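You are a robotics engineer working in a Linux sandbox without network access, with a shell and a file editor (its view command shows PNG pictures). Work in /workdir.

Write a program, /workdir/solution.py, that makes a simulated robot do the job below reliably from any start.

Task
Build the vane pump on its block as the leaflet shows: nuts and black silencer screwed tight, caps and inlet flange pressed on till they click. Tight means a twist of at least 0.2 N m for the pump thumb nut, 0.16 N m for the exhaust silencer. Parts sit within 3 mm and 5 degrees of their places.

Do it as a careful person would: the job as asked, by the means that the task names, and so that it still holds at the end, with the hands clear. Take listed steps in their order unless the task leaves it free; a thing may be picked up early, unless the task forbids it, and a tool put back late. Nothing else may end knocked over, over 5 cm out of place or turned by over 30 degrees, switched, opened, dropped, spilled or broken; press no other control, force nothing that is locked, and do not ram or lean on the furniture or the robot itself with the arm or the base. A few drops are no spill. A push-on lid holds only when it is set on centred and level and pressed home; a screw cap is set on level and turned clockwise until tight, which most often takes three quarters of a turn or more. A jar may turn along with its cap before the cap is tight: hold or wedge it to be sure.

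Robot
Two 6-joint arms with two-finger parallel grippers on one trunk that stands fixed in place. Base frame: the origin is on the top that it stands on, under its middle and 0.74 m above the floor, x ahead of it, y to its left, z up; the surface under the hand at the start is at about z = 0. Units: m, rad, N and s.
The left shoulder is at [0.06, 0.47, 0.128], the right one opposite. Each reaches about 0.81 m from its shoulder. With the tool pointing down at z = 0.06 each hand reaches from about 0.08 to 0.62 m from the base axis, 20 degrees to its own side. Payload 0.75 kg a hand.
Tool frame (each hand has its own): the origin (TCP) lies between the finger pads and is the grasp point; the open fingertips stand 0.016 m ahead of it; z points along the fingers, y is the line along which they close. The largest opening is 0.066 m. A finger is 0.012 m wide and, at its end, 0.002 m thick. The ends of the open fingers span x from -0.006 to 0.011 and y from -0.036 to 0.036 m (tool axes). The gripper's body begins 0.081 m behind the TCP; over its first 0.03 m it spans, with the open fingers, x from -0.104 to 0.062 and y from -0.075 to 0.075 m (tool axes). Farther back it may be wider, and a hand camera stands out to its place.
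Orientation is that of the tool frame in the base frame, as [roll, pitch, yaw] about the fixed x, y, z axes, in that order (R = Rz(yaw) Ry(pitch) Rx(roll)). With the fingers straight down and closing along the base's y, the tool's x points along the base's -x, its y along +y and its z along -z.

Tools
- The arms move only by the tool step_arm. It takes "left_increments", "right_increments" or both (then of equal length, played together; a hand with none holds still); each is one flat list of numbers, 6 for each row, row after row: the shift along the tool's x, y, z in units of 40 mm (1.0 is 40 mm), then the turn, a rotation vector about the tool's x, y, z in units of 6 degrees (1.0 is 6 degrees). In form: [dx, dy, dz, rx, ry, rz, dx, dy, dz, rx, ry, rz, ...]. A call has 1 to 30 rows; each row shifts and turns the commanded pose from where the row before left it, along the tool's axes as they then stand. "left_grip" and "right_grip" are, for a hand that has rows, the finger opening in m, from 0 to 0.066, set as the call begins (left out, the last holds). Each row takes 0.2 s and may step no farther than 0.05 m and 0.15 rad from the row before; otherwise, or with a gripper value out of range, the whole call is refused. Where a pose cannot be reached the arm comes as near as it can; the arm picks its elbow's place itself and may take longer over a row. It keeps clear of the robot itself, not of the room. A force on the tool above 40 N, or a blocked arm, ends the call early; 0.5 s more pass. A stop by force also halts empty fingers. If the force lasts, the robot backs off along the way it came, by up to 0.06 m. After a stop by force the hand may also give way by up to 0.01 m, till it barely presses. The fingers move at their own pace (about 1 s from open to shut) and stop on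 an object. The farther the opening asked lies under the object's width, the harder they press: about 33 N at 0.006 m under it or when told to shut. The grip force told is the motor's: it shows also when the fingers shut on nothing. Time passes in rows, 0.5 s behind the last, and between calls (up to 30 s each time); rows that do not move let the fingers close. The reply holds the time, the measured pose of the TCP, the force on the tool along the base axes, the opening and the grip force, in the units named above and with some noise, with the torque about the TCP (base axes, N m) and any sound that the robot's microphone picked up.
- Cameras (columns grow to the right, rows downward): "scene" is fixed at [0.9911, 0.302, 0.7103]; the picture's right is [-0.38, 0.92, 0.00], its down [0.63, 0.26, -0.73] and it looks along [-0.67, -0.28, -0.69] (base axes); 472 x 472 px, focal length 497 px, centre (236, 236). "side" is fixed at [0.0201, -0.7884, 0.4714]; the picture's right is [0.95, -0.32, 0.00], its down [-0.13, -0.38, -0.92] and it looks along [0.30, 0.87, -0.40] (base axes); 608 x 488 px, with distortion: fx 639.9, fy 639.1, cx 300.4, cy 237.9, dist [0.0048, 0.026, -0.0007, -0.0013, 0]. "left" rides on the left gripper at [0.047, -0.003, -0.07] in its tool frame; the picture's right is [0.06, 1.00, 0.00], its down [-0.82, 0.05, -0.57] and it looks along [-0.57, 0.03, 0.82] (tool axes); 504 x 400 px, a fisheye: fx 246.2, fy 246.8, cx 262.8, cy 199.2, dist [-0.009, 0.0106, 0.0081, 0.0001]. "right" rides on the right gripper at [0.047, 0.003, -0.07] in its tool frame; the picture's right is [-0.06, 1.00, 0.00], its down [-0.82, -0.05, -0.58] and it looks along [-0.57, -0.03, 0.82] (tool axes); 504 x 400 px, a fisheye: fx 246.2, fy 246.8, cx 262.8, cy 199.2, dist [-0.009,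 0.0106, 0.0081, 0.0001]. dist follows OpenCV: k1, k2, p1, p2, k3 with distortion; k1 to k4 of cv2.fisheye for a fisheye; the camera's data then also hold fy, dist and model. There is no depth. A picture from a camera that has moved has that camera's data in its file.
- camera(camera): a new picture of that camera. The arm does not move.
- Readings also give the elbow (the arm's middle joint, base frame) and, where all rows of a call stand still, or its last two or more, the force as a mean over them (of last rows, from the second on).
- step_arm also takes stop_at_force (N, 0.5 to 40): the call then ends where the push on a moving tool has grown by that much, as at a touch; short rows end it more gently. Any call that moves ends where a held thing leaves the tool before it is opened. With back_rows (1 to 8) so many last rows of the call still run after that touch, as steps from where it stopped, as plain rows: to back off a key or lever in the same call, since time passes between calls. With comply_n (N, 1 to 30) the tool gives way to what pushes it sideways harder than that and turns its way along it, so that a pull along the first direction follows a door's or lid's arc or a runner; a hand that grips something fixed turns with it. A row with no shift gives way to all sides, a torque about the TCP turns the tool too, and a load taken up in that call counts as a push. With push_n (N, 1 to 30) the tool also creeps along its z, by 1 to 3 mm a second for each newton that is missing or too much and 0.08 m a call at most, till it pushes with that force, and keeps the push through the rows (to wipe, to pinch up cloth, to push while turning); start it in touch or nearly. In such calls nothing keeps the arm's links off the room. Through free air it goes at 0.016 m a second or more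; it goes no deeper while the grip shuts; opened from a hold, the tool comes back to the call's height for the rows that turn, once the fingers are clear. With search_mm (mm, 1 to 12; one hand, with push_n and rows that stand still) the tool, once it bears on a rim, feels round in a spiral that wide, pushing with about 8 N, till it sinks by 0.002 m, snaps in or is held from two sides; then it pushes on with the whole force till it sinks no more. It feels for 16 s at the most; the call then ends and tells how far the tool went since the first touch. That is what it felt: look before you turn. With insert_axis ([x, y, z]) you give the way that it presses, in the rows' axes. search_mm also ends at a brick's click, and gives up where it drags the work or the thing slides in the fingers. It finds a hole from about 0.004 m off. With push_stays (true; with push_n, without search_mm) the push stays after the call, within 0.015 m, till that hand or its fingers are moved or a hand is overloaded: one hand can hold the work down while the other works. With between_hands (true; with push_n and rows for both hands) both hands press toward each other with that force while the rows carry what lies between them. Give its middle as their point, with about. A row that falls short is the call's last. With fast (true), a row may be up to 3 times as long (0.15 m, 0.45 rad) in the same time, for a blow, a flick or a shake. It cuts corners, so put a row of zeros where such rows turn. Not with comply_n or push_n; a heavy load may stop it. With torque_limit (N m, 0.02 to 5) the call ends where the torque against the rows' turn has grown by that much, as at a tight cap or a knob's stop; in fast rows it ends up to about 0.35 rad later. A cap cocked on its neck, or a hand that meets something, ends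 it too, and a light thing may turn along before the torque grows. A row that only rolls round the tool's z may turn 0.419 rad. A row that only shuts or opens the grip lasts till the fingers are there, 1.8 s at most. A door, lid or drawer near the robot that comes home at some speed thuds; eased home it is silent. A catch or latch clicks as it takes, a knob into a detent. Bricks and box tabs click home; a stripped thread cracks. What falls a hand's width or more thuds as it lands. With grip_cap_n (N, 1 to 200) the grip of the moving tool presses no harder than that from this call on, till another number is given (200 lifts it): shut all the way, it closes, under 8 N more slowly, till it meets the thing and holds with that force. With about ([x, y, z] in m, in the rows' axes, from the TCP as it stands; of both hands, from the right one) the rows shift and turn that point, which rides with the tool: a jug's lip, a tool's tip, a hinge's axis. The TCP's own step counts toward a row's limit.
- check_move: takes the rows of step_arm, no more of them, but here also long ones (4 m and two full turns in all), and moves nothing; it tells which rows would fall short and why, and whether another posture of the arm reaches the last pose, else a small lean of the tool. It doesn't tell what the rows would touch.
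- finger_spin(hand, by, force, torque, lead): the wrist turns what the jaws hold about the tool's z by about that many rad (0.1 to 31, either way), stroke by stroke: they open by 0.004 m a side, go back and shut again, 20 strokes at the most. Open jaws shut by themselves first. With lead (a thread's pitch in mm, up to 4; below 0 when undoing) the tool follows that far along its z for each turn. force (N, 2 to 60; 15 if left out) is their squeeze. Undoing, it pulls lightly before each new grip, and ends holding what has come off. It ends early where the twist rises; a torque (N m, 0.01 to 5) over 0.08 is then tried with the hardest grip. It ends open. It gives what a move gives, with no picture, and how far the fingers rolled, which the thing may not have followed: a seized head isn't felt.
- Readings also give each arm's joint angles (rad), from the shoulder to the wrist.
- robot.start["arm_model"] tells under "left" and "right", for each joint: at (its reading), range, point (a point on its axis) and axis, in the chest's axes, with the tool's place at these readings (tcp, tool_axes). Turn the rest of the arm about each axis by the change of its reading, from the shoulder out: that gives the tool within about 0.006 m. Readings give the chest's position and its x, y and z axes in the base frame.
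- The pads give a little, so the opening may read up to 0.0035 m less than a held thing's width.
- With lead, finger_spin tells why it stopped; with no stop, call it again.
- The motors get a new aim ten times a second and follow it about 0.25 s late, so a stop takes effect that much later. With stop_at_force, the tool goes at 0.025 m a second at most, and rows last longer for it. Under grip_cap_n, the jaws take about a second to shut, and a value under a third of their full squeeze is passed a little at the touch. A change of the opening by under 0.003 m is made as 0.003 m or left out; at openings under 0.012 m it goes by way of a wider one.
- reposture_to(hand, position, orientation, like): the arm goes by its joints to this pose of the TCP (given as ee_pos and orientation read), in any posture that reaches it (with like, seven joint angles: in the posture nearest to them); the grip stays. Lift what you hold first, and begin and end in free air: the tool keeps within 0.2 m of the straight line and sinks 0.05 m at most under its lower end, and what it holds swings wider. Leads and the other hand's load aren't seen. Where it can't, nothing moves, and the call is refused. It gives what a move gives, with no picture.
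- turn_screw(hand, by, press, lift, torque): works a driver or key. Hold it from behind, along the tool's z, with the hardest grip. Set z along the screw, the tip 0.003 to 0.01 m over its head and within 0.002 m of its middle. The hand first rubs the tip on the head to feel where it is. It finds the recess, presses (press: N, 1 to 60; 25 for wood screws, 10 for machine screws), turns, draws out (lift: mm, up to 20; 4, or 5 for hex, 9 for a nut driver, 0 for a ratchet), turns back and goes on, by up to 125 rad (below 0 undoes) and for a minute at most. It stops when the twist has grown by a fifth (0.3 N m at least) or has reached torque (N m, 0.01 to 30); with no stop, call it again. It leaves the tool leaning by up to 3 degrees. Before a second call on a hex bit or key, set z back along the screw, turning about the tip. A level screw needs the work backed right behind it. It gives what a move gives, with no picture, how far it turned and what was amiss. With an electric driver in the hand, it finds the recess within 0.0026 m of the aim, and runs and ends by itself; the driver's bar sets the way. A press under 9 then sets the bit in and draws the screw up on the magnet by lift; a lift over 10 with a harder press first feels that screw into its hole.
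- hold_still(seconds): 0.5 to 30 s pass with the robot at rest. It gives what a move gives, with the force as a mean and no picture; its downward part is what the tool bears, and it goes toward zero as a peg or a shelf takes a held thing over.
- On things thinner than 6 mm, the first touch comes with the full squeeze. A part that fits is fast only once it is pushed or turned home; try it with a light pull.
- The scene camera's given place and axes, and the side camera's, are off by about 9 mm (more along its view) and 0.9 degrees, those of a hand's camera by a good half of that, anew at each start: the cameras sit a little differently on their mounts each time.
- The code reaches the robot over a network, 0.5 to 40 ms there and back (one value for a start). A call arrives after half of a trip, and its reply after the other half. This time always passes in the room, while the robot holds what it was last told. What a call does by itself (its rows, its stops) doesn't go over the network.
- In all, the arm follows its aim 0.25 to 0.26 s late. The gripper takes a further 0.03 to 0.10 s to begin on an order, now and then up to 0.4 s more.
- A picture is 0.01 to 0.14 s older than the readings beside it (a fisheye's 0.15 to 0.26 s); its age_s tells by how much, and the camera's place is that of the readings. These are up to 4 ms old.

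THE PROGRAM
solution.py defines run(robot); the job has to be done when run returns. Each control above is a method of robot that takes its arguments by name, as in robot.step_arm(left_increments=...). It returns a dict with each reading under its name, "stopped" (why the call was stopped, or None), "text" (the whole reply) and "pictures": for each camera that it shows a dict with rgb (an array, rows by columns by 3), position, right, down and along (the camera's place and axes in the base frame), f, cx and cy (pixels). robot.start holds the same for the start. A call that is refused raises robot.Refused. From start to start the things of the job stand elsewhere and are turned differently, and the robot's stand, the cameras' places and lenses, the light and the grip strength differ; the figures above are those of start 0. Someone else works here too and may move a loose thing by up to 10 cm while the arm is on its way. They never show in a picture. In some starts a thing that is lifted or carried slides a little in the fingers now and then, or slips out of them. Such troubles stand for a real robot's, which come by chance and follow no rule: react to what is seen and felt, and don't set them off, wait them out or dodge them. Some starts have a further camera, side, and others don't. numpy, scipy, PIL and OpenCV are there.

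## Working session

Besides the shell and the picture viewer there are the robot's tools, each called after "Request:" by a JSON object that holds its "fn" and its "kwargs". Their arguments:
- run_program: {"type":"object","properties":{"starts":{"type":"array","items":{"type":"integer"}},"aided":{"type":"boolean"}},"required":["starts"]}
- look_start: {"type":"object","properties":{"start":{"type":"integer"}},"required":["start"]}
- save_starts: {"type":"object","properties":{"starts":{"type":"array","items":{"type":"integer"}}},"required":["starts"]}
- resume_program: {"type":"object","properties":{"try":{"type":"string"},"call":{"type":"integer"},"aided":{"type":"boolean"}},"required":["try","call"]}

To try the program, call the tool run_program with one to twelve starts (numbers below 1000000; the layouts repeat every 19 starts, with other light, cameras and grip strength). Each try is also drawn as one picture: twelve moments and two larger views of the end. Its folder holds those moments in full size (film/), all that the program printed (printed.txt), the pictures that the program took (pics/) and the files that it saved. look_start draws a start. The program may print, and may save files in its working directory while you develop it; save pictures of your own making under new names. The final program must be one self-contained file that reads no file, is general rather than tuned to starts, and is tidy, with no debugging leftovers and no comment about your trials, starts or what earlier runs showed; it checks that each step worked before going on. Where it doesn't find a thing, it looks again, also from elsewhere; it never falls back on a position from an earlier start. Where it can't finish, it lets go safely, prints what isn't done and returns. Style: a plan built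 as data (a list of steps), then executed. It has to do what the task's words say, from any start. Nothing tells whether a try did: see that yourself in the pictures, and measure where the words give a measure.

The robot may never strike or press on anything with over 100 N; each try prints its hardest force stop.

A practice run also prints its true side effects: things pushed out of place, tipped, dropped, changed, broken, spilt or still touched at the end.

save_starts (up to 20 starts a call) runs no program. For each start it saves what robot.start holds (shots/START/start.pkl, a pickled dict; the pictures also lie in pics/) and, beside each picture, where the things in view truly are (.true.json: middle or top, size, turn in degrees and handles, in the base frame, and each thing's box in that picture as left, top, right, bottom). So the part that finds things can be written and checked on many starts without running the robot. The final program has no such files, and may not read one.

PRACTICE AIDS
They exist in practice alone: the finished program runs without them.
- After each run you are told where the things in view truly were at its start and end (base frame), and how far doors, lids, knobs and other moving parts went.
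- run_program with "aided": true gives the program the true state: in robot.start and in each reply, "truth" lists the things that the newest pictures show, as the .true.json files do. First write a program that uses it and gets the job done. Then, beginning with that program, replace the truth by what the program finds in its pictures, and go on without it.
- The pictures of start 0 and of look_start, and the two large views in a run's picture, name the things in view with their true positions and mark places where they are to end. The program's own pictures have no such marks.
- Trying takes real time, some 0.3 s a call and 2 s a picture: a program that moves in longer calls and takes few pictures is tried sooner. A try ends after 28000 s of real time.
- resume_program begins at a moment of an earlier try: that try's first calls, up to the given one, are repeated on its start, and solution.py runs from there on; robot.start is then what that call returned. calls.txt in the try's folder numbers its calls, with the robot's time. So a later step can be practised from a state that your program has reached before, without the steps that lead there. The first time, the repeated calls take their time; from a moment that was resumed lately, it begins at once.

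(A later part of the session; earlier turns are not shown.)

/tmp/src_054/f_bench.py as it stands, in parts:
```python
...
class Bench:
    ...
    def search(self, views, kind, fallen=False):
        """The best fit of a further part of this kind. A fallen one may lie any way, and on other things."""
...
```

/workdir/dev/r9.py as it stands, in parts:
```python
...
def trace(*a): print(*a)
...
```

View /workdir/runs/055_start315/film.png

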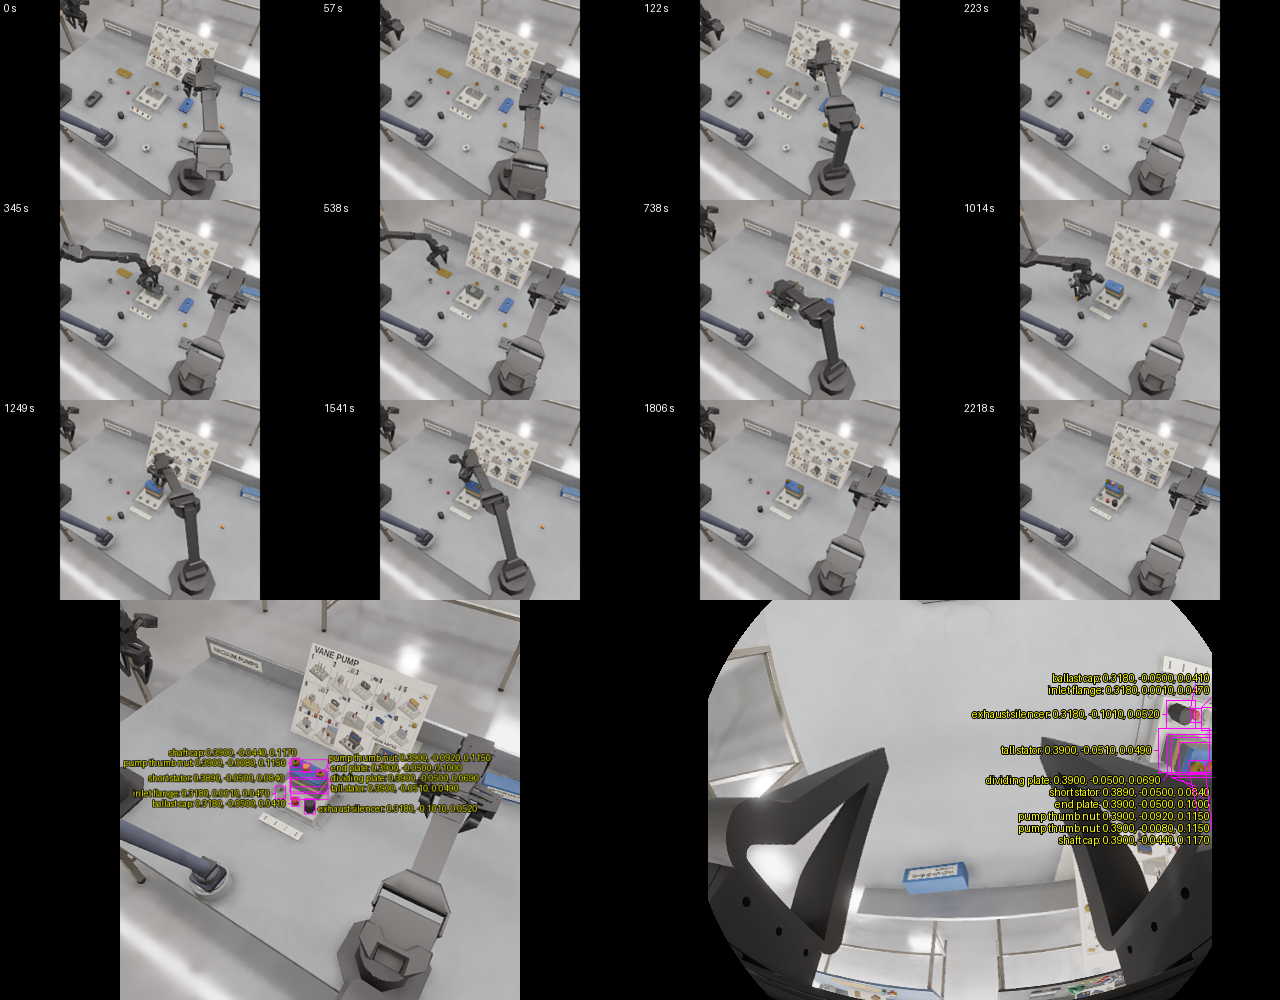

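```bash
cd /workdir; cat > dev/spin.py <<'E'
import glob,re,sys,ast
w=lambda y:int((y+180)%180-90)
rows=[]
for f in sorted(sum([glob.glob(f'/workdir/runs/{g}*/trace.txt') for g in sys.argv[1:]],[])):
    step='';a=None
    for l in open(f):
        if '=====' in l: step=l.split('=====')[1].split()[0]; a=None
        if step not in ('2','3','7','8'): continue
        if 'INSERTED' in l: ins=l.split('INSERTED')[1].strip()
        if ' drawn ' in l: last=float(l.split()[-1])
        m=re.search(r"(\[\('.*\)\])\s*$",l)
        if not m: continue
        t=ast.literal_eval(m[1]); brown=step in '23'
        r=[w(y) for n,y,_ in t if n==('tall ro' if brown else 'short r')]
        v=[w(y) for n,y,_ in t if n==('brown v' if brown else 'black v')]
        if ' aside ' in l: first=last=float(l.split()[2]); a=(r,v)
        elif ' rotor ' in l and a:
            rows.append((step,first,last,a,(r,v),ins,f.split('/')[-2])); a=None
for r in sorted(rows,key=lambda r:(r[0] in '38',r[2])): print(*r)
E
python3 dev/spin.py 04[0-7] | cut -c1-140
```

```text
7 -0.35 -1.36 ([-1], [0]) ([-3], [0]) [-0.79  0.28 -3.16 -0.19  0.22 -0.17] 047_start260
7 1.05 -0.96 ([1], [0]) ([-1], [0]) [ 1.15  0.7  -3.19 -0.12 -0.26  0.17] 042_start253
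2 -2.11 -0.71 ([-5], [-5]) ([-1], [-2]) [-0.26 -0.46 -2.52 -0.21  0.04  0.02] 042_start253
7 1.31 -0.68 ([1], [1]) ([-1], [0]) [ 1.09  1.02 -1.62  0.09 -0.35  0.16] 047_start263
2 1.26 -0.6 ([2], [0]) ([0], [0]) [ 0.12  1.11 -2.7   0.43 -0.3   0.03] 040_start243
7 0.81 -0.49 ([0], [0]) ([-1], [0]) [ 0.19  0.85 -2.79 -0.04 -0.41  0.05] 045_start308
7 0.5 -0.48 ([0], [0]) ([-1], [5]) [ 2.06  0.83 -3.59  0.16  0.04  0.04] 042_start248
7 -1.05 -0.46 ([0], [0]) ([0], [0]) [-0.01 -0.31  0.71 -0.44 -0.09  0.01] 047_start261
7 0.35 -0.34 ([-1], [0]) ([-1], [0]) [ 0.09  0.1  -4.42 -0.14 -0.13 -0.28] 047_start262
2 -0.33 -0.33 ([0], [0]) ([0], [0]) [ 4.01  0.24 -4.37  0.07  0.31 -0.04] 040_start242
7 -0.26 -0.26 ([0], [-1]) ([0], [2]) [ 1.56 -0.31 -5.04 -0.14 -0.09 -0.01] 040_start239
7 -0.25 -0.25 ([0], [0]) ([0], [0]) [ 0.07  0.46 -3.46  0.15  0.35  0.21] 040_start243
2 -0.36 -0.22 ([1], [0]) ([1], [1]) [-0.19  0.38 -2.17 -0.35 -0.1  -0.13] 042_start252
2 -0.22 -0.22 ([0], [0]) ([0], [0]) [ 0.41 -0.16 -2.92 -0.08 -0.16  0.07] 045_start308
2 -0.52 -0.18 ([0], [0]) ([0], [0]) [-0.18  0.06 -3.05 -0.14  0.06 -0.25] 047_start254
2 0.81 -0.17 ([1], [1]) ([0], [0]) [-0.26  0.99 -5.49  0.33 -0.09  0.59] 047_start262
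2 0.63 -0.14 ([0], [0]) ([0], [1]) [ 0.1   0.19 -3.28  0.04 -0.07 -0.13] 042_start247
2 -0.12 -0.12 ([0], [0]) ([0], [-1]) [-0.06  0.53 -3.19  0.07  0.02 -0.  ] 042_start248
2 -0.11 -0.11 ([0], [0]) ([0], [-1]) [ 0.11 -0.12 -5.11 -0.17 -0.09  0.12] 040_start246
2 -0.44 -0.1 ([0], [0]) ([0], [0]) [ 0.37  0.01 -3.49 -0.05 -0.21 -0.  ] 040_start239
7 1.83 -0.09 ([1], [0]) ([-3], [-4]) [ 0.95  1.09 -3.75  0.12  0.11 -0.19] 040_start240
7 -0.84 -0.06 ([-1], [0]) ([0], [-5]) [-0.21 -0.44 -1.71 -0.06 -0.1   0.21] 040_start241
2 -1.61 -0.06 ([-5], [-4]) ([-2], [-1]) [ 2.4   0.53 -4.83 -0.14  0.09  0.3 ] 040_start244
7 -0.03 -0.03 ([0], [0]) ([0], [0]) [ 1.51  0.18 -0.84 -0.31 -0.36  0.18] 042_start251
7 0.47 -0.01 ([1], [0]) ([0], [0]) [ 0.46  0.49 -3.5  -0.24 -0.33  0.07] 047_start254
2 0.82 0.06 ([0], [0]) ([0], [0]) [-0.12  0.67 -3.14 -0.17  0.16  0.12] 047_start255
2 -0.42 0.07 ([-1], [0]) ([-1], [0]) [-0.03 -0.65 -1.61 -0.06 -0.04 -0.07] 040_start241
2 0.08 0.08 ([0], [0]) ([0], [-1]) [ 0.54  0.69 -2.97 -0.    0.08  0.02] 047_start257
7 0.1 0.1 ([1], [3]) ([1], [3]) [ 0.39 -0.54 -3.95 -0.14 -0.42  0.16] 040_start242
2 0.44 0.11 ([0], [0]) ([0], [0]) [ 0.17  1.05 -1.94 -0.06  0.11  0.05] 042_start251
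2 0.14 0.14 ([1], [0]) ([1], [-2]) [-0.04  0.09 -2.51 -0.12  0.13 -0.06] 045_start312
2 0.14 0.14 ([-1], [0]) ([-1], [0]) [ 0.02  0.04 -3.05  0.12  0.08 -0.07] 047_start261
7 -0.99 0.16 ([0], [0]) ([0], [2]) [-0.13 -0.24 -2.61 -0.23 -0.01 -0.04] 042_start252
7 0.16 0.16 ([0], [-1]) ([1], [-1]) [-0.21  0.87 -1.8   0.21  0.06  0.05] 047_start256
7 0.19 0.19 ([3], [3]) ([3], [5]) [ 0.18 -0.32 -2.55  0.05 -0.13 -0.18] 047_start257
2 -1.48 0.22 ([-1], [0]) ([0], [0]) [ 0.77 -1.39 -1.03 -0.54 -0.29 -0.12] 047_start260
7 -1.07 0.23 ([-1], [0]) ([0], [0]) [ 1.01 -0.37 -2.96 -0.06 -0.19 -0.07] 040_start244
2 0.23 0.23 ([0], [1]) ([0], [0]) [ 0.33  0.4  -5.27  0.02 -0.05  0.36] 040_start245
7 -1.04 0.23 ([-1], [0]) ([0], [0]) [ 0.15 -0.59 -3.39 -0.16  0.1   0.06] 047_start258
7 0.25 0.25 ([0], [0]) ([0], [-1]) [-0.3   0.69 -2.73 -0.14 -0.01  0.18] 047_start259
2 0.28 0.28 ([0], [0]) ([0], [1]) [-0.85  0.47 -1.9   0.08  0.19 -0.13] 047_start259
2 -0.58 0.31 ([0], [0]) ([0], [0]) [ 0.54 -0.26 -3.69  0.1   0.09 -0.28] 045_start310
7 0.32 0.32 ([0], [0]) ([0], [4]) [-0.17  0.26 -2.83 -0.16 -0.34 -0.01] 040_start245
2 0.55 0.33 ([0], [0]) ([1], [6]) [ 0.45  0.66 -1.53  0.13 -0.2   0.06] 047_start256
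7 -1.04 0.43 ([-1], [0]) ([0], [0]) [ 0.71 -0.22 -5.42 -0.05 -0.39 -0.12] 040_start246
7 1.17 0.5 ([1], [0]) ([0], [4]) [-0.37  0.91 -3.77  0.01  0.17  0.39] 047_start255
2 -2.07 0.56 ([-5], [-5]) ([-1], [0]) [ 0.83 -0.77 -2.39  0.04 -0.15 -0.03] 042_start250
7 -0.95 0.6 ([0], [-1]) ([0], [0]) [ 0.79 -0.17 -3.81 -0.02 -0.35 -0.09] 042_start247
2 -1.4 0.61 ([-1], [1]) ([1], [-1]) [ 0.48 -1.46 -2.9  -0.34 -0.14  0.2 ] 040_start240
2 -1.15 0.71 ([0], [0]) ([1], [1]) [-0.44 -0.49 -3.3  -0.23  0.17 -0.25] 047_start263
2 -1.09 0.77 ([-5], [-5]) ([-2], [-2]) [ 0.2   0.31 -2.87  0.19  0.12 -0.  ] 047_start258
7 -0.89 1.08 ([0], [0]) ([1], [-1]) [ 1.75 -0.93 -3.75 -0.23 -0.34 -0.02] 045_start312
7 -1.37 1.17 ([-2], [-2]) ([1], [0]) [ 1.13 -0.23 -2.83 -0.16 -0.23  0.08] 042_start250
3 0.93 -0.93 ([0], [1, 0]) ([2], [0, 0]) [-0.   -1.15 -4.56 -0.07 -0.    0.14] 040_start242
8 -0.55 -0.91 ([1], [4, 0]) ([2], [3, 2]) [-0.59  1.12 -0.87  0.05  0.16 -0.17] 047_start255
3 1.12 -0.89 ([0], [0, 0]) ([1], [0, 1]) [ 0.68 -0.88 -0.37 -0.19  0.29 -0.06] 047_start255
8 -0.99 -0.88 ([1], [0, 0]) ([2], [1, 2]) [-0.28  0.71 -0.92  0.28  0.24  0.  ] 042_start251
8 0.86 -0.87 ([0], [1, 2]) ([3], [0, 2]) [ 0.84 -1.2  -1.32 -0.1  -0.05 -0.34] 040_start242
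3 1.02 -0.85 ([-1], [0, -1]) ([0], [0, 0]) [ 0.68 -1.21 -2.87 -0.21 -0.15 -0.15] 042_start248
8 0.62 -0.78 ([-1], [-1, -1]) ([0], [-1, 0]) [ 0.68 -0.57 -3.25  0.02 -0.13 -0.03] 045_start308
3 0.73 -0.66 ([-1], [-1, 0]) ([1], [1, 0]) [-0.46 -0.72 -3.38 -0.12 -0.1  -0.26] 040_start241
3 0.99 -0.66 ([-2], [-2, -2]) ([0], [0, -1]) [ 0.44 -0.64 -3.09 -0.26 -0.2   0.07] 042_start253
3 1.14 -0.66 ([-1], [0, 1]) ([0], [0, 1]) [-0.13 -0.85 -2.92 -0.05  0.01 -0.1 ] 047_start260
8 1.12 -0.66 ([-3], [0, -2]) ([0], [-1, 1]) [ 0.67 -1.   -1.15 -0.08  0.07 -0.11] 047_start260
3 0.52 -0.64 ([0], [0, 0]) ([2], [2, 1]) [ 0.4  -0.35 -3.94 -0.14 -0.14  0.01] 040_start245
8 0.9 -0.6 ([0], [0, 0]) ([1], [0, -3]) [ 0.41 -0.56 -5.94 -0.23 -0.21  0.13] 040_start244
3 1.08 -0.51 ([0], [0, 0]) ([0], [0, 0]) [ 0.32 -0.87 -1.32 -0.09 -0.1   0.25] 045_start308
3 0.35 -0.44 ([0], [0, 0]) ([0], [0, 0]) [-0.41 -0.44 -4.2  -0.21 -0.01 -0.16] 040_start243
8 0.91 -0.4 ([0], [1, 1]) ([2], [1, 3]) [-0.   -0.24 -3.26  0.13  0.14 -0.11] 042_start250
3 1.32 -0.32 ([-2], [-1, 0]) ([0], [0, 0]) [-0.24 -0.49 -2.49  0.08  0.01  0.03] 042_start250
3 -0.31 -0.31 ([1], [1, -1]) ([1], [0, -1]) [-0.34  0.59 -2.31 -0.14 -0.08  0.  ] 045_start312
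3 0.64 -0.24 ([0], [1, 0]) ([1], [0, 1]) [ 0.26 -0.76 -2.71 -0.03  0.24 -0.06] 047_start263
8 -0.22 -0.22 ([1], [4, 1]) ([1], [4, 1]) [ 0.54  0.26 -2.66  0.25  0.42  0.33] 040_start245
3 -0.22 -0.22 ([0], [0, -1]) ([0], [0, -1]) [-0.03 -0.18 -3.99 -0.21  0.05 -0.18] 047_start257
8 1.26 -0.19 ([-3], [-4, -3]) ([1], [-3, 2]) [ 0.79 -0.06 -2.55  0.27 -0.09 -0.  ] 040_start240
3 0.62 -0.19 ([-2], [-2, -2]) ([0], [-2, -2]) [-0.18  0.38 -1.95  0.12 -0.09 -0.02] 047_start258
8 -0.17 -0.17 ([1], [0, 0]) ([1], [0, 0]) [-0.33  0.56 -2.83  0.18 -0.01 -0.01] 042_start247
8 -0.15 -0.15 ([-1], [0, -1]) ([-1], [0, -3]) [-0.48  0.17 -3.85  0.01  0.33 -0.04] 042_start253
3 -0.13 -0.13 ([1], [1, -1]) ([1], [2, -1]) [-0.77  0.06 -4.26  0.03 -0.19 -0.1 ] 040_start240
8 -0.1 -0.1 ([0], [3, -1]) ([0], [3, -1]) [ 0.14 -0.16 -4.52 -0.12 -0.03 -0.2 ] 042_start248
3 0.49 -0.1 ([0], [1, 1]) ([0], [0, 1]) [-0.26 -0.7  -3.55 -0.02  0.01 -0.1 ] 042_start252
3 0.39 -0.06 ([0], [0, 0]) ([0], [0, 0]) [ 0.45 -0.4  -1.44  0.28  0.06 -0.1 ] 047_start261
8 0.64 -0.06 ([0], [0, 0]) ([0], [0, 0]) [ 0.11 -1.01 -2.37 -0.09 -1.01  0.24] 047_start261
8 -0.04 -0.04 ([-1], [0, -1]) ([-1], [0, -1]) [ 0.03 -0.05 -3.17 -0.   -0.04 -0.17] 047_start263
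3 0.01 0.01 ([1], [1, 6]) ([1], [1, 6]) [ 0.19  0.08 -2.93  0.05  0.06 -0.05] 047_start256
8 -0.47 0.05 ([0], [0, 0]) ([0], [0, 0]) [ 0.36  0.48 -3.36  0.07  0.01 -0.01] 047_start258
3 0.06 0.06 ([1], [1, 0]) ([1], [1, 0]) [-0.8  -0.06 -1.68  0.21  0.25 -0.15] 042_start251
3 0.08 0.08 ([0], [0, 1]) ([0], [0, 1]) [ 0.19  0.28 -2.76 -0.2  -0.09 -0.23] 042_start247
3 -1.03 0.08 ([1], [1, 1]) ([1], [1, 1]) [-0.76  0.75 -1.53  0.64  0.34  0.2 ] 045_start310
3 0.08 0.08 ([-1], [1, 0]) ([-1], [1, 0]) [ 0.18 -0.16 -3.18  0.37  0.13  0.18] 047_start254
3 0.1 0.1 ([0], [0, -1]) ([0], [-1, -1]) [-0.18  0.23 -3.92  0.2   0.15 -0.29] 040_start246
3 -0.51 0.11 ([0], [0, 0]) ([0], [0, 0]) [-0.03  0.26 -3.3   0.14 -0.19  0.01] 040_start239
8 0.11 0.11 ([0], [0, 0]) ([0], [0, 0]) [ 1.05  0.06 -4.77 -0.17 -0.07  0.07] 047_start262
3 0.12 0.12 ([-1], [-2, -1]) ([-1], [0, -1]) [-0.11  0.78 -3.63  0.21  0.19 -0.12] 040_start244
3 0.12 0.12 ([0], [1, 0]) ([0], [1, 0]) [ 0.58 -0.25 -5.63 -0.04 -0.14  0.16] 047_start262
8 0.14 0.14 ([0], [-5, 0]) ([0], [-5, -1]) [ 0.73 -0.37 -2.63 -0.12 -0.08 -0.15] 040_start241
8 0.14 0.14 ([1], [0, 1]) ([1], [0, 1]) [ 3.29 -0.1  -4.47  0.04  0.    0.18] 045_start312
8 0.14 0.14 ([0], [-1, 0]) ([0], [-1, 0]) [-0.2  -0.55 -2.18 -0.14 -0.04  0.02] 047_start259
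8 0.19 0.19 ([0], [0, -1]) ([0], [0, -1]) [-0.61  0.03 -4.47  0.31  0.12 -0.06] 040_start246
8 0.28 0.28 ([0], [0, 0]) ([0], [0, 0]) [-0.34  0.15 -2.26  0.16 -0.03 -0.01] 047_start254
8 0.32 0.32 ([0], [2, 0]) ([0], [2, -3]) [ 0.11 -0.04 -2.97 -0.07 -0.09 -0.11] 040_start239
8 -0.75 0.32 ([0], [2, 0]) ([0], [2, 0]) [-0.06  0.46 -3.01 -0.02  0.05  0.03] 042_start252
3 -0.35 0.5 ([0], [0, 0]) ([0], [0, 0]) [ 0.21  0.11 -3.38 -0.06 -0.17 -0.01] 047_start259
8 -0.7 0.56 ([0], [0, -1]) ([0], [0, 1]) [ 0.67  0.5  -2.45 -0.18  0.1  -0.17] 040_start243
8 -1.0 0.88 ([3], [5, 3]) ([0], [4, 0]) [ 0.28  0.18 -3.12  0.07 -0.02 -0.26] 047_start257
8 -1.25 0.96 ([3], [0, 0]) ([0], [0, 0]) [-0.28  1.2  -2.75  0.12 -0.1  -0.25] 047_start256
```

```bash
cd /workdir; ls runs/055_start316; head -5 runs/055_start316/calls.txt | cut -c1-300; for s in 316 319 323; do echo == $s; grep -n -i -E "stop|force|reach" runs/055_start$s/calls.txt | cut -c1-260 | head -12; done
```

```text
calls.txt
film
film.png
pics
printed.txt
solution.py
1 0.8 s reposture_to
2 1.5 s reposture_to
3 4.4 s step_arm
4 4.4 s camera
5 8.0 s step_arm
== 316
== 319
== 323
```

Request:
{"fn": "run_program", "kwargs": {"starts": [324,325,326,327,328,329,330,331,332,333], "aided": false}}

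```text
start 324: the program ran to its end; ended at 2159 s after 1170 calls; force stops 0; side effects: none; picture: runs/056_start324/film.png
truly, at the start (base frame, m): tall rotor middle [0.338, 0.205, 0.015], turned -25.0 degrees; tall stator middle [0.153, 0.325, 0.015], turned 48.0 degrees; dividing plate middle [0.389, 0.31, 0.005], turned 138.0 degrees; short rotor middle [0.184, -0.291, 0.01], turned -118.0 degrees; short stator middle [0.418, -0.181, 0.01], turned -123.0 degrees; end plate middle [0.255, -0.117, 0.006], turned 79.0 degrees; brown vane middle [0.19, 0.104, 0.019], turned -90.0 degrees; brown vane middle [0.19, 0.068, 0.019], turned -90.0 degrees; black vane middle [0.19, 0.032, 0.014], turned -90.0 degrees; black vane middle [0.19, -0.004, 0.014], turned -90.0 degrees; pump thumb nut middle [0.264, 0.191, 0.009], turned -91.0 degrees; pump thumb nut middle [0.272, -0.227, 0.009], turned -166.0 degrees; shaft cap middle [0.085, -0.063, 0.009], turned 145.0 degrees; inlet flange middle [0.457, 0.112, 0.015], turned -90.0 degrees; ballast cap middle [0.322, 0.47, 0.009], turned 139.0 degrees; exhaust silencer middle [0.457, -0.077, 0.016], turned -127.0 degrees
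truly, at the end (base frame, m): tall rotor middle [0.34, 0.056, 0.049], turned -90.0 degrees; tall stator middle [0.341, 0.05, 0.049], turned -90.0 degrees; dividing plate middle [0.34, 0.049, 0.069], turned -90.0 degrees; short rotor middle [0.34, 0.056, 0.084], turned -89.0 degrees; short stator middle [0.34, 0.049, 0.084], turned -90.0 degrees; end plate middle [0.34, 0.049, 0.1], turned -90.0 degrees; pump thumb nut middle [0.34, 0.008, 0.115], turned 49.0 degrees; pump thumb nut middle [0.34, 0.092, 0.115], turned -74.0 degrees; shaft cap middle [0.34, 0.056, 0.117], turned 132.0 degrees; inlet flange middle [0.268, 0.101, 0.047], turned -60.0 degrees; ballast cap middle [0.268, 0.05, 0.041], turned -74.0 degrees; exhaust silencer middle [0.268, -0.001, 0.052], turned 19.0 degrees
stack the tall rotor: the tall rotor isn't between the fingers
The pump is built.

start 325: the program ran to its end; ended at 2311 s after 1180 calls; force stops 0; side effects: none; picture: runs/056_start325/film.png
truly, at the start (base frame, m): tall rotor middle [0.199, 0.229, 0.015], turned 97.0 degrees; tall stator middle [0.48, 0.061, 0.015], turned 73.0 degrees; dividing plate middle [0.351, 0.36, 0.005], turned 127.0 degrees; short rotor middle [0.177, -0.001, 0.01], turned 116.0 degrees; short stator middle [0.247, -0.143, 0.01], turned 172.0 degrees; end plate middle [0.192, -0.268, 0.006], turned 17.0 degrees; brown vane middle [0.24, 0.104, 0.019], turned -90.0 degrees; brown vane middle [0.24, 0.068, 0.019], turned -90.0 degrees; black vane middle [0.24, 0.032, 0.014], turned -90.0 degrees; black vane middle [0.24, -0.004, 0.014], turned -90.0 degrees; pump thumb nut middle [0.395, -0.273, 0.009], turned 98.0 degrees; pump thumb nut middle [0.438, -0.366, 0.009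], turned -109.0 degrees; shaft cap middle [0.342, -0.162, 0.009], turned 133.0 degrees; inlet flange middle [0.408, 0.254, 0.015], turned -82.0 degrees; ballast cap middle [0.53, 0.326, 0.009], turned -80.0 degrees; exhaust silencer middle [0.458, -0.103, 0.016], turned 122.0 degrees
truly, at the end (base frame, m): tall rotor middle [0.39, 0.056, 0.049], turned -88.0 degrees; tall stator middle [0.389, 0.05, 0.049], turned -90.0 degrees; dividing plate middle [0.39, 0.049, 0.069], turned -90.0 degrees; short rotor middle [0.39, 0.056, 0.084], turned 90.0 degrees; short stator middle [0.39, 0.05, 0.084], turned -90.0 degrees; end plate middle [0.39, 0.05, 0.1], turned -90.0 degrees; brown vane middle [0.375, 0.055, 0.049], turned 95.0 degrees; brown vane middle [0.404, 0.056, 0.049], turned -91.0 degrees; black vane middle [0.404, 0.056, 0.084], turned -90.0 degrees; black vane middle [0.376, 0.056, 0.084], turned 90.0 degrees; pump thumb nut middle [0.39, 0.008, 0.115], turned -2.0 degrees; pump thumb nut middle [0.39, 0.092, 0.115], turned 7.0 degrees; shaft cap middle [0.39, 0.056, 0.117], turned 105.0 degrees; inlet flange middle [0.318, 0.101, 0.047], turned -97.0 degrees; ballast cap middle [0.318, 0.05, 0.041], turned -69.0 degrees; exhaust silencer middle [0.318, -0.001, 0.052], turned 90.0 degrees
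screw the pump thumb nut: the pump thumb nut isn't between the fingers
The pump is built.

start 326: the program ran to its end; ended at 2762 s after 1186 calls; force stops 1, the hardest at 40 N; side effects: vane nut on the floor; picture: runs/056_start326/film.png
truly, at the start (base frame, m): tall rotor middle [0.387, -0.05, 0.015], turned 57.0 degrees; tall stator middle [0.188, 0.248, 0.015], turned 98.0 degrees; dividing plate middle [0.316, 0.224, 0.005], turned -87.0 degrees; short rotor middle [0.29, -0.113, 0.01], turned -161.0 degrees; short stator middle [0.128, -0.29, 0.01], turned -147.0 degrees; end plate middle [0.158, -0.164, 0.006], turned 17.0 degrees; brown vane middle [0.14, 0.104, 0.019], turned -90.0 degrees; brown vane middle [0.14, 0.068, 0.019], turned -90.0 degrees; black vane middle [0.14, 0.032, 0.014], turned -90.0 degrees; black vane middle [0.14, -0.004, 0.014], turned -90.0 degrees; pump thumb nut middle [0.307, -0.312, 0.009], turned 92.0 degrees; pump thumb nut middle [0.381, 0.143, 0.009], turned -89.0 degrees; shaft cap middle [0.331, -0.165, 0.009], turned -169.0 degrees; inlet flange middle [0.5, 0.322, 0.015], turned 78.0 degrees; ballast cap middle [0.357, 0.349, 0.009], turned -145.0 degrees; exhaust silencer middle [0.391, 0.067, 0.016], turned 178.0 degrees
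truly, at the end (base frame, m): tall rotor middle [0.29, 0.056, 0.049], turned 90.0 degrees; tall stator middle [0.29, 0.05, 0.049], turned -90.0 degrees; dividing plate middle [0.29, 0.05, 0.069], turned -90.0 degrees; short rotor middle [0.29, 0.056, 0.084], turned -88.0 degrees; short stator middle [0.29, 0.049, 0.084], turned -90.0 degrees; end plate middle [0.29, 0.05, 0.1], turned -90.0 degrees; brown vane middle [0.275, 0.056, 0.049], turned 91.0 degrees; brown vane middle [0.304, 0.056, 0.049], turned -92.0 degrees; black vane middle [0.304, 0.056, 0.084], turned -89.0 degrees; black vane middle [0.276, 0.056, 0.084], turned 90.0 degrees; pump thumb nut middle [0.258, -0.997, -0.729], turned 165.0 degrees; pump thumb nut middle [0.29, 0.008, 0.115], turned -28.0 degrees; shaft cap middle [0.331, -0.165, 0.009], turned -169.0 degrees; inlet flange middle [0.5, 0.322, 0.015], turned 78.0 degrees; ballast cap middle [0.357, 0.349, 0.009], turned -145.0 degrees; exhaust silencer middle [0.391, 0.067, 0.016], turned 178.0 degrees
screw the pump thumb nut: the pump thumb nut isn't between the fingers
screw the pump thumb nut: no pump thumb nut was found
screw the pump thumb nut: no pump thumb nut was found
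screw the pump thumb nut: no pump thumb nut was found
screw the pump thumb nut: no pump thumb nut was found
screw the pump thumb nut: no pump thumb nut was found
Stopped: screw the pump thumb nut failed 6 times
Not done: screw the pump thumb nut; screw the exhaust silencer; press the shaft cap; press the ballast cap; press the inlet flange

start 327: the program ran to its end; ended at 2282 s after 1251 calls; force stops 0; side effects: none; picture: runs/056_start327/film.png
truly, at the start (base frame, m): tall rotor middle [0.341, 0.439, 0.015], turned 65.0 degrees; tall stator middle [0.059, 0.146, 0.015], turned 145.0 degrees; dividing plate middle [0.501, 0.431, 0.005], turned -137.0 degrees; short rotor middle [0.114, -0.02, 0.01], turned -89.0 degrees; short stator middle [0.307, -0.176, 0.01], turned -72.0 degrees; end plate middle [0.506, -0.215, 0.006], turned -65.0 degrees; brown vane middle [0.19, 0.154, 0.019], turned -90.0 degrees; brown vane middle [0.19, 0.118, 0.019], turned -90.0 degrees; black vane middle [0.19, 0.082, 0.014], turned -90.0 degrees; black vane middle [0.19, 0.046, 0.014], turned -90.0 degrees; pump thumb nut middle [0.448, 0.258, 0.009], turned 104.0 degrees; pump thumb nut middle [0.288, -0.064, 0.009], turned 72.0 degrees; shaft cap middle [0.395, -0.214, 0.009], turned -124.0 degrees; inlet flange middle [0.33, 0.284, 0.015], turned -82.0 degrees; ballast cap middle [0.116, 0.236, 0.009], turned 150.0 degrees; exhaust silencer middle [0.262, 0.264, 0.016], turned 44.0 degrees
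truly, at the end (base frame, m): tall rotor middle [0.34, 0.106, 0.049], turned 90.0 degrees; tall stator middle [0.339, 0.1, 0.049], turned -90.0 degrees; dividing plate middle [0.34, 0.1, 0.069], turned -90.0 degrees; short rotor middle [0.34, 0.106, 0.084], turned -88.0 degrees; short stator middle [0.34, 0.1, 0.084], turned -90.0 degrees; end plate middle [0.34, 0.1, 0.1], turned -90.0 degrees; brown vane middle [0.326, 0.106, 0.049], turned 87.0 degrees; brown vane middle [0.355, 0.106, 0.049], turned -90.0 degrees; black vane middle [0.354, 0.106, 0.084], turned -90.0 degrees; black vane middle [0.326, 0.106, 0.084], turned 92.0 degrees; pump thumb nut middle [0.34, 0.142, 0.115], turned -128.0 degrees; pump thumb nut middle [0.34, 0.058, 0.115], turned -158.0 degrees; shaft cap middle [0.34, 0.106, 0.117], turned -106.0 degrees; inlet flange middle [0.268, 0.151, 0.047], turned -96.0 degrees; ballast cap middle [0.268, 0.1, 0.041], turned -135.0 degrees; exhaust silencer middle [0.268, 0.049, 0.052], turned -156.0 degrees
screw the exhaust silencer: the exhaust silencer isn't between the fingers
The pump is built.

start 328: the program ran to its end; ended at 2645 s after 1321 calls; force stops 0; side effects: none; picture: runs/056_start328/film.png
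truly, at the start (base frame, m): tall rotor middle [0.061, 0.122, 0.015], turned 58.0 degrees; tall stator middle [0.082, 0.266, 0.015], turned 26.0 degrees; dividing plate middle [0.383, 0.378, 0.005], turned -37.0 degrees; short rotor middle [0.392, 0.028, 0.01], turned -84.0 degrees; short stator middle [0.159, -0.24, 0.01], turned 39.0 degrees; end plate middle [0.413, -0.385, 0.006], turned -33.0 degrees; brown vane middle [0.14, 0.054, 0.019], turned -90.0 degrees; brown vane middle [0.14, 0.018, 0.019], turned -90.0 degrees; black vane middle [0.14, -0.018, 0.014], turned -90.0 degrees; black vane middle [0.14, -0.054, 0.014], turned -90.0 degrees; pump thumb nut middle [0.275, 0.138, 0.009], turned 71.0 degrees; pump thumb nut middle [0.566, -0.164, 0.009], turned -97.0 degrees; shaft cap middle [0.141, -0.107, 0.009], turned 24.0 degrees; inlet flange middle [0.168, 0.13, 0.015], turned 170.0 degrees; ballast cap middle [0.316, -0.148, 0.009], turned 23.0 degrees; exhaust silencer middle [0.411, -0.167, 0.016], turned 81.0 degrees
truly, at the end (base frame, m): tall rotor middle [0.29, 0.006, 0.049], turned 91.0 degrees; tall stator middle [0.29, -0.001, 0.049], turned -90.0 degrees; dividing plate middle [0.29, -0.001, 0.069], turned -90.0 degrees; short rotor middle [0.29, 0.006, 0.084], turned -89.0 degrees; short stator middle [0.29, 0.0, 0.084], turned -90.0 degrees; end plate middle [0.29, 0.0, 0.1], turned -90.0 degrees; brown vane middle [0.276, 0.005, 0.049], turned 90.0 degrees; brown vane middle [0.304, 0.006, 0.049], turned -89.0 degrees; black vane middle [0.304, 0.006, 0.084], turned -90.0 degrees; black vane middle [0.275, 0.005, 0.084], turned 91.0 degrees; pump thumb nut middle [0.29, -0.042, 0.115], turned -107.0 degrees; pump thumb nut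 middle [0.29, 0.042, 0.115], turned -32.0 degrees; shaft cap middle [0.29, 0.006, 0.117], turned 39.0 degrees; inlet flange middle [0.218, 0.051, 0.047], turned -160.0 degrees; ballast cap middle [0.218, 0.0, 0.042], turned 110.0 degrees; exhaust silencer middle [0.218, -0.051, 0.052], turned 16.0 degrees
screw the pump thumb nut: the pump thumb nut isn't between the fingers
screw the pump thumb nut: the pump thumb nut isn't between the fingers
screw the pump thumb nut: the pump thumb nut isn't between the fingers
The pump is built.

start 329: the program ran to its end; ended at 2181 s after 1194 calls; force stops 0; side effects: none; picture: runs/056_start329/film.png
truly, at the start (base frame, m): tall rotor middle [0.505, 0.303, 0.015], turned -35.0 degrees; tall stator middle [0.163, 0.299, 0.015], turned 162.0 degrees; dividing plate middle [0.329, 0.271, 0.005], turned -113.0 degrees; short rotor middle [0.298, -0.132, 0.01], turned 119.0 degrees; short stator middle [0.113, 0.038, 0.01], turned 106.0 degrees; end plate middle [0.123, -0.175, 0.006], turned 51.0 degrees; brown vane middle [0.19, 0.104, 0.019], turned -90.0 degrees; brown vane middle [0.19, 0.068, 0.019], turned -90.0 degrees; black vane middle [0.19, 0.032, 0.014], turned -90.0 degrees; black vane middle [0.19, -0.004, 0.014], turned -90.0 degrees; pump thumb nut middle [0.37, -0.121, 0.009], turned 90.0 degrees; pump thumb nut middle [0.282, -0.241, 0.009], turned -122.0 degrees; shaft cap middle [0.441, -0.245, 0.009], turned -29.0 degrees; inlet flange middle [0.472, 0.167, 0.015], turned -124.0 degrees; ballast cap middle [0.228, 0.099, 0.009], turned 38.0 degrees; exhaust silencer middle [0.334, 0.424, 0.016], turned -99.0 degrees
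truly, at the end (base frame, m): tall rotor middle [0.34, 0.056, 0.049], turned 90.0 degrees; tall stator middle [0.34, 0.049, 0.049], turned -90.0 degrees; dividing plate middle [0.34, 0.05, 0.069], turned -90.0 degrees; short rotor middle [0.34, 0.056, 0.084], turned 93.0 degrees; short stator middle [0.34, 0.049, 0.084], turned -90.0 degrees; end plate middle [0.34, 0.049, 0.1], turned -90.0 degrees; brown vane middle [0.325, 0.057, 0.049], turned 88.0 degrees; brown vane middle [0.354, 0.056, 0.049], turned -90.0 degrees; black vane middle [0.354, 0.056, 0.084], turned -89.0 degrees; black vane middle [0.326, 0.055, 0.084], turned 90.0 degrees; pump thumb nut middle [0.34, 0.008, 0.115], turned -145.0 degrees; pump thumb nut middle [0.34, 0.092, 0.115], turned -35.0 degrees; shaft cap middle [0.34, 0.056, 0.117], turned 17.0 degrees; inlet flange middle [0.268, 0.101, 0.047], turned -122.0 degrees; ballast cap middle [0.268, 0.05, 0.041], turned 10.0 degrees; exhaust silencer middle [0.268, -0.001, 0.052], turned 154.0 degrees
slot the brown vane: the brown vane has slid too far in the fingers
The pump is built.

start 330: the program ran to its end; ended at 2306 s after 1209 calls; force stops 1, the hardest at 40 N; side effects: none; picture: runs/056_start330/film.png
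truly, at the start (base frame, m): tall rotor middle [0.252, -0.106, 0.015], turned 23.0 degrees; tall stator middle [0.214, 0.329, 0.015], turned -10.0 degrees; dividing plate middle [0.263, 0.209, 0.005], turned -105.0 degrees; short rotor middle [0.352, -0.311, 0.01], turned 164.0 degrees; short stator middle [0.174, -0.233, 0.01], turned 2.0 degrees; end plate middle [0.495, -0.182, 0.006], turned -79.0 degrees; brown vane middle [0.24, 0.104, 0.019], turned -90.0 degrees; brown vane middle [0.24, 0.068, 0.019], turned -90.0 degrees; black vane middle [0.24, 0.032, 0.014], turned -90.0 degrees; black vane middle [0.24, -0.004, 0.014], turned -90.0 degrees; pump thumb nut middle [0.309, -0.064, 0.009], turned -109.0 degrees; pump thumb nut middle [0.337, -0.125, 0.009], turned -97.0 degrees; shaft cap middle [0.419, 0.191, 0.009], turned 170.0 degrees; inlet flange middle [0.432, 0.285, 0.015], turned -106.0 degrees; ballast cap middle [0.107, 0.08, 0.009], turned 138.0 degrees; exhaust silencer middle [0.46, 0.36, 0.016], turned -25.0 degrees
truly, at the end (base frame, m): tall rotor middle [0.39, 0.056, 0.049], turned -90.0 degrees; tall stator middle [0.39, 0.05, 0.049], turned -90.0 degrees; dividing plate middle [0.39, 0.05, 0.069], turned -90.0 degrees; short rotor middle [0.39, 0.056, 0.084], turned -89.0 degrees; short stator middle [0.39, 0.05, 0.084], turned -90.0 degrees; end plate middle [0.39, 0.05, 0.1], turned -90.0 degrees; brown vane middle [0.375, 0.056, 0.049], turned 89.0 degrees; brown vane middle [0.405, 0.056, 0.049], turned -91.0 degrees; black vane middle [0.405, 0.056, 0.084], turned -90.0 degrees; black vane middle [0.376, 0.056, 0.084], turned 90.0 degrees; pump thumb nut middle [0.39, 0.008, 0.115], turned 40.0 degrees; pump thumb nut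 middle [0.39, 0.092, 0.115], turned 56.0 degrees; shaft cap middle [0.39, 0.056, 0.118], turned 139.0 degrees; inlet flange middle [0.318, 0.101, 0.047], turned -121.0 degrees; ballast cap middle [0.318, 0.05, 0.041], turned -132.0 degrees; exhaust silencer middle [0.318, -0.001, 0.052], turned 8.0 degrees
The pump is built.

start 331: the program ran to its end; ended at 2421 s after 1229 calls; force stops 0; side effects: none; picture: runs/056_start331/film.png
truly, at the start (base frame, m): tall rotor middle [0.159, 0.133, 0.015], turned 172.0 degrees; tall stator middle [0.18, 0.353, 0.015], turned 22.0 degrees; dividing plate middle [0.408, 0.345, 0.005], turned 58.0 degrees; short rotor middle [0.241, -0.283, 0.01], turned -71.0 degrees; short stator middle [0.302, -0.136, 0.01], turned -68.0 degrees; end plate middle [0.428, -0.225, 0.006], turned 107.0 degrees; brown vane middle [0.24, 0.104, 0.019], turned -90.0 degrees; brown vane middle [0.24, 0.068, 0.019], turned -90.0 degrees; black vane middle [0.24, 0.032, 0.014], turned -90.0 degrees; black vane middle [0.24, -0.004, 0.014], turned -90.0 degrees; pump thumb nut middle [0.508, -0.004, 0.009], turned -135.0 degrees; pump thumb nut middle [0.504, -0.149, 0.009], turned 134.0 degrees; shaft cap middle [0.425, -0.115, 0.009], turned 68.0 degrees; inlet flange middle [0.382, 0.241, 0.015], turned -49.0 degrees; ballast cap middle [0.281, 0.249, 0.009], turned -171.0 degrees; exhaust silencer middle [0.502, 0.217, 0.016], turned 49.0 degrees
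truly, at the end (base frame, m): tall rotor middle [0.39, 0.056, 0.049], turned -88.0 degrees; tall stator middle [0.389, 0.05, 0.049], turned -90.0 degrees; dividing plate middle [0.39, 0.051, 0.069], turned -90.0 degrees; short rotor middle [0.39, 0.056, 0.084], turned -88.0 degrees; short stator middle [0.39, 0.05, 0.084], turned -90.0 degrees; end plate middle [0.39, 0.05, 0.1], turned -90.0 degrees; brown vane middle [0.374, 0.056, 0.049], turned 90.0 degrees; brown vane middle [0.404, 0.056, 0.049], turned -89.0 degrees; black vane middle [0.404, 0.056, 0.084], turned -90.0 degrees; black vane middle [0.376, 0.056, 0.084], turned 90.0 degrees; pump thumb nut middle [0.39, 0.008, 0.115], turned -179.0 degrees; pump thumb nut middle [0.39, 0.092, 0.115], turned -58.0 degrees; shaft cap middle [0.39, 0.056, 0.117], turned 82.0 degrees; inlet flange middle [0.318, 0.101, 0.047], turned -49.0 degrees; ballast cap middle [0.318, 0.05, 0.041], turned 25.0 degrees; exhaust silencer middle [0.318, -0.001, 0.052], turned 34.0 degrees
The pump is built.

start 332: the program ran to its end; ended at 2307 s after 1222 calls; force stops 0; side effects: none; picture: runs/056_start332/film.png
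truly, at the start (base frame, m): tall rotor middle [0.389, 0.095, 0.015], turned -93.0 degrees; tall stator middle [0.241, 0.212, 0.015], turned 32.0 degrees; dividing plate middle [0.417, 0.247, 0.005], turned 95.0 degrees; short rotor middle [0.223, -0.197, 0.01], turned 82.0 degrees; short stator middle [0.3, -0.416, 0.01], turned -158.0 degrees; end plate middle [0.273, -0.304, 0.006], turned 29.0 degrees; brown vane middle [0.24, 0.004, 0.019], turned -90.0 degrees; brown vane middle [0.24, -0.032, 0.019], turned -90.0 degrees; black vane middle [0.24, -0.068, 0.014], turned -90.0 degrees; black vane middle [0.24, -0.104, 0.014], turned -90.0 degrees; pump thumb nut middle [0.422, -0.183, 0.009], turned 62.0 degrees; pump thumb nut middle [0.556, -0.37, 0.009], turned 178.0 degrees; shaft cap middle [0.166, -0.066, 0.009], turned 111.0 degrees; inlet flange middle [0.465, 0.09, 0.015], turned -138.0 degrees; ballast cap middle [0.083, -0.013, 0.009], turned -153.0 degrees; exhaust silencer middle [0.503, -0.033, 0.016], turned -155.0 degrees
truly, at the end (base frame, m): tall rotor middle [0.39, -0.044, 0.049], turned -90.0 degrees; tall stator middle [0.389, -0.05, 0.049], turned -90.0 degrees; dividing plate middle [0.39, -0.05, 0.069], turned -90.0 degrees; short rotor middle [0.39, -0.044, 0.084], turned 91.0 degrees; short stator middle [0.39, -0.051, 0.084], turned -90.0 degrees; end plate middle [0.39, -0.05, 0.1], turned -90.0 degrees; brown vane middle [0.376, -0.044, 0.049], turned 90.0 degrees; brown vane middle [0.405, -0.044, 0.049], turned -91.0 degrees; black vane middle [0.404, -0.044, 0.084], turned -89.0 degrees; black vane middle [0.376, -0.045, 0.084], turned 91.0 degrees; pump thumb nut middle [0.39, -0.092, 0.115], turned -93.0 degrees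; pump thumb nut middle [0.39, -0.008, 0.115], turned -30.0 degrees; shaft cap middle [0.39, -0.044, 0.117], turned 129.0 degrees; inlet flange middle [0.318, 0.001, 0.047], turned -138.0 degrees; ballast cap middle [0.318, -0.05, 0.041], turned -92.0 degrees; exhaust silencer middle [0.318, -0.101, 0.052], turned 109.0 degrees
The pump is built.

start 333: the program ran to its end; ended at 2103 s after 1184 calls; force stops 0; side effects: none; picture: runs/056_start333/film.png
truly, at the start (base frame, m): tall rotor middle [0.518, 0.284, 0.015], turned 57.0 degrees; tall stator middle [0.156, 0.145, 0.015], turned 119.0 degrees; dividing plate middle [0.31, 0.18, 0.005], turned -36.0 degrees; short rotor middle [0.102, -0.282, 0.01], turned -114.0 degrees; short stator middle [0.227, -0.384, 0.01], turned 93.0 degrees; end plate middle [0.42, -0.317, 0.006], turned -118.0 degrees; brown vane middle [0.19, -0.046, 0.019], turned -90.0 degrees; brown vane middle [0.19, -0.082, 0.019], turned -90.0 degrees; black vane middle [0.19, -0.118, 0.014], turned -90.0 degrees; black vane middle [0.19, -0.154, 0.014], turned -90.0 degrees; pump thumb nut middle [0.339, -0.481, 0.009], turned 49.0 degrees; pump thumb nut middle [0.436, -0.193, 0.009], turned -150.0 degrees; shaft cap middle [0.447, -0.028, 0.009], turned 155.0 degrees; inlet flange middle [0.26, 0.077, 0.015], turned 90.0 degrees; ballast cap middle [0.441, -0.093, 0.009], turned 150.0 degrees; exhaust silencer middle [0.266, 0.046, 0.016], turned 100.0 degrees
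truly, at the end (base frame, m): tall rotor middle [0.34, -0.094, 0.049], turned 90.0 degrees; tall stator middle [0.34, -0.1, 0.049], turned -90.0 degrees; dividing plate middle [0.34, -0.101, 0.069], turned -90.0 degrees; short rotor middle [0.34, -0.094, 0.084], turned -90.0 degrees; short stator middle [0.34, -0.101, 0.084], turned -90.0 degrees; end plate middle [0.34, -0.1, 0.1], turned -90.0 degrees; brown vane middle [0.326, -0.094, 0.049], turned 89.0 degrees; brown vane middle [0.354, -0.094, 0.049], turned -89.0 degrees; black vane middle [0.355, -0.094, 0.084], turned -92.0 degrees; black vane middle [0.326, -0.094, 0.084], turned 91.0 degrees; pump thumb nut middle [0.34, -0.058, 0.115], turned -127.0 degrees; pump thumb nut middle [0.34, -0.142, 0.115], turned -9.0 degrees; shaft cap middle [0.34, -0.094, 0.117], turned -161.0 degrees; inlet flange middle [0.268, -0.049, 0.047], turned 105.0 degrees; ballast cap middle [0.268, -0.1, 0.041], turned -31.0 degrees; exhaust silencer middle [0.268, -0.151, 0.052], turned -167.0 degrees
The pump is built.
```

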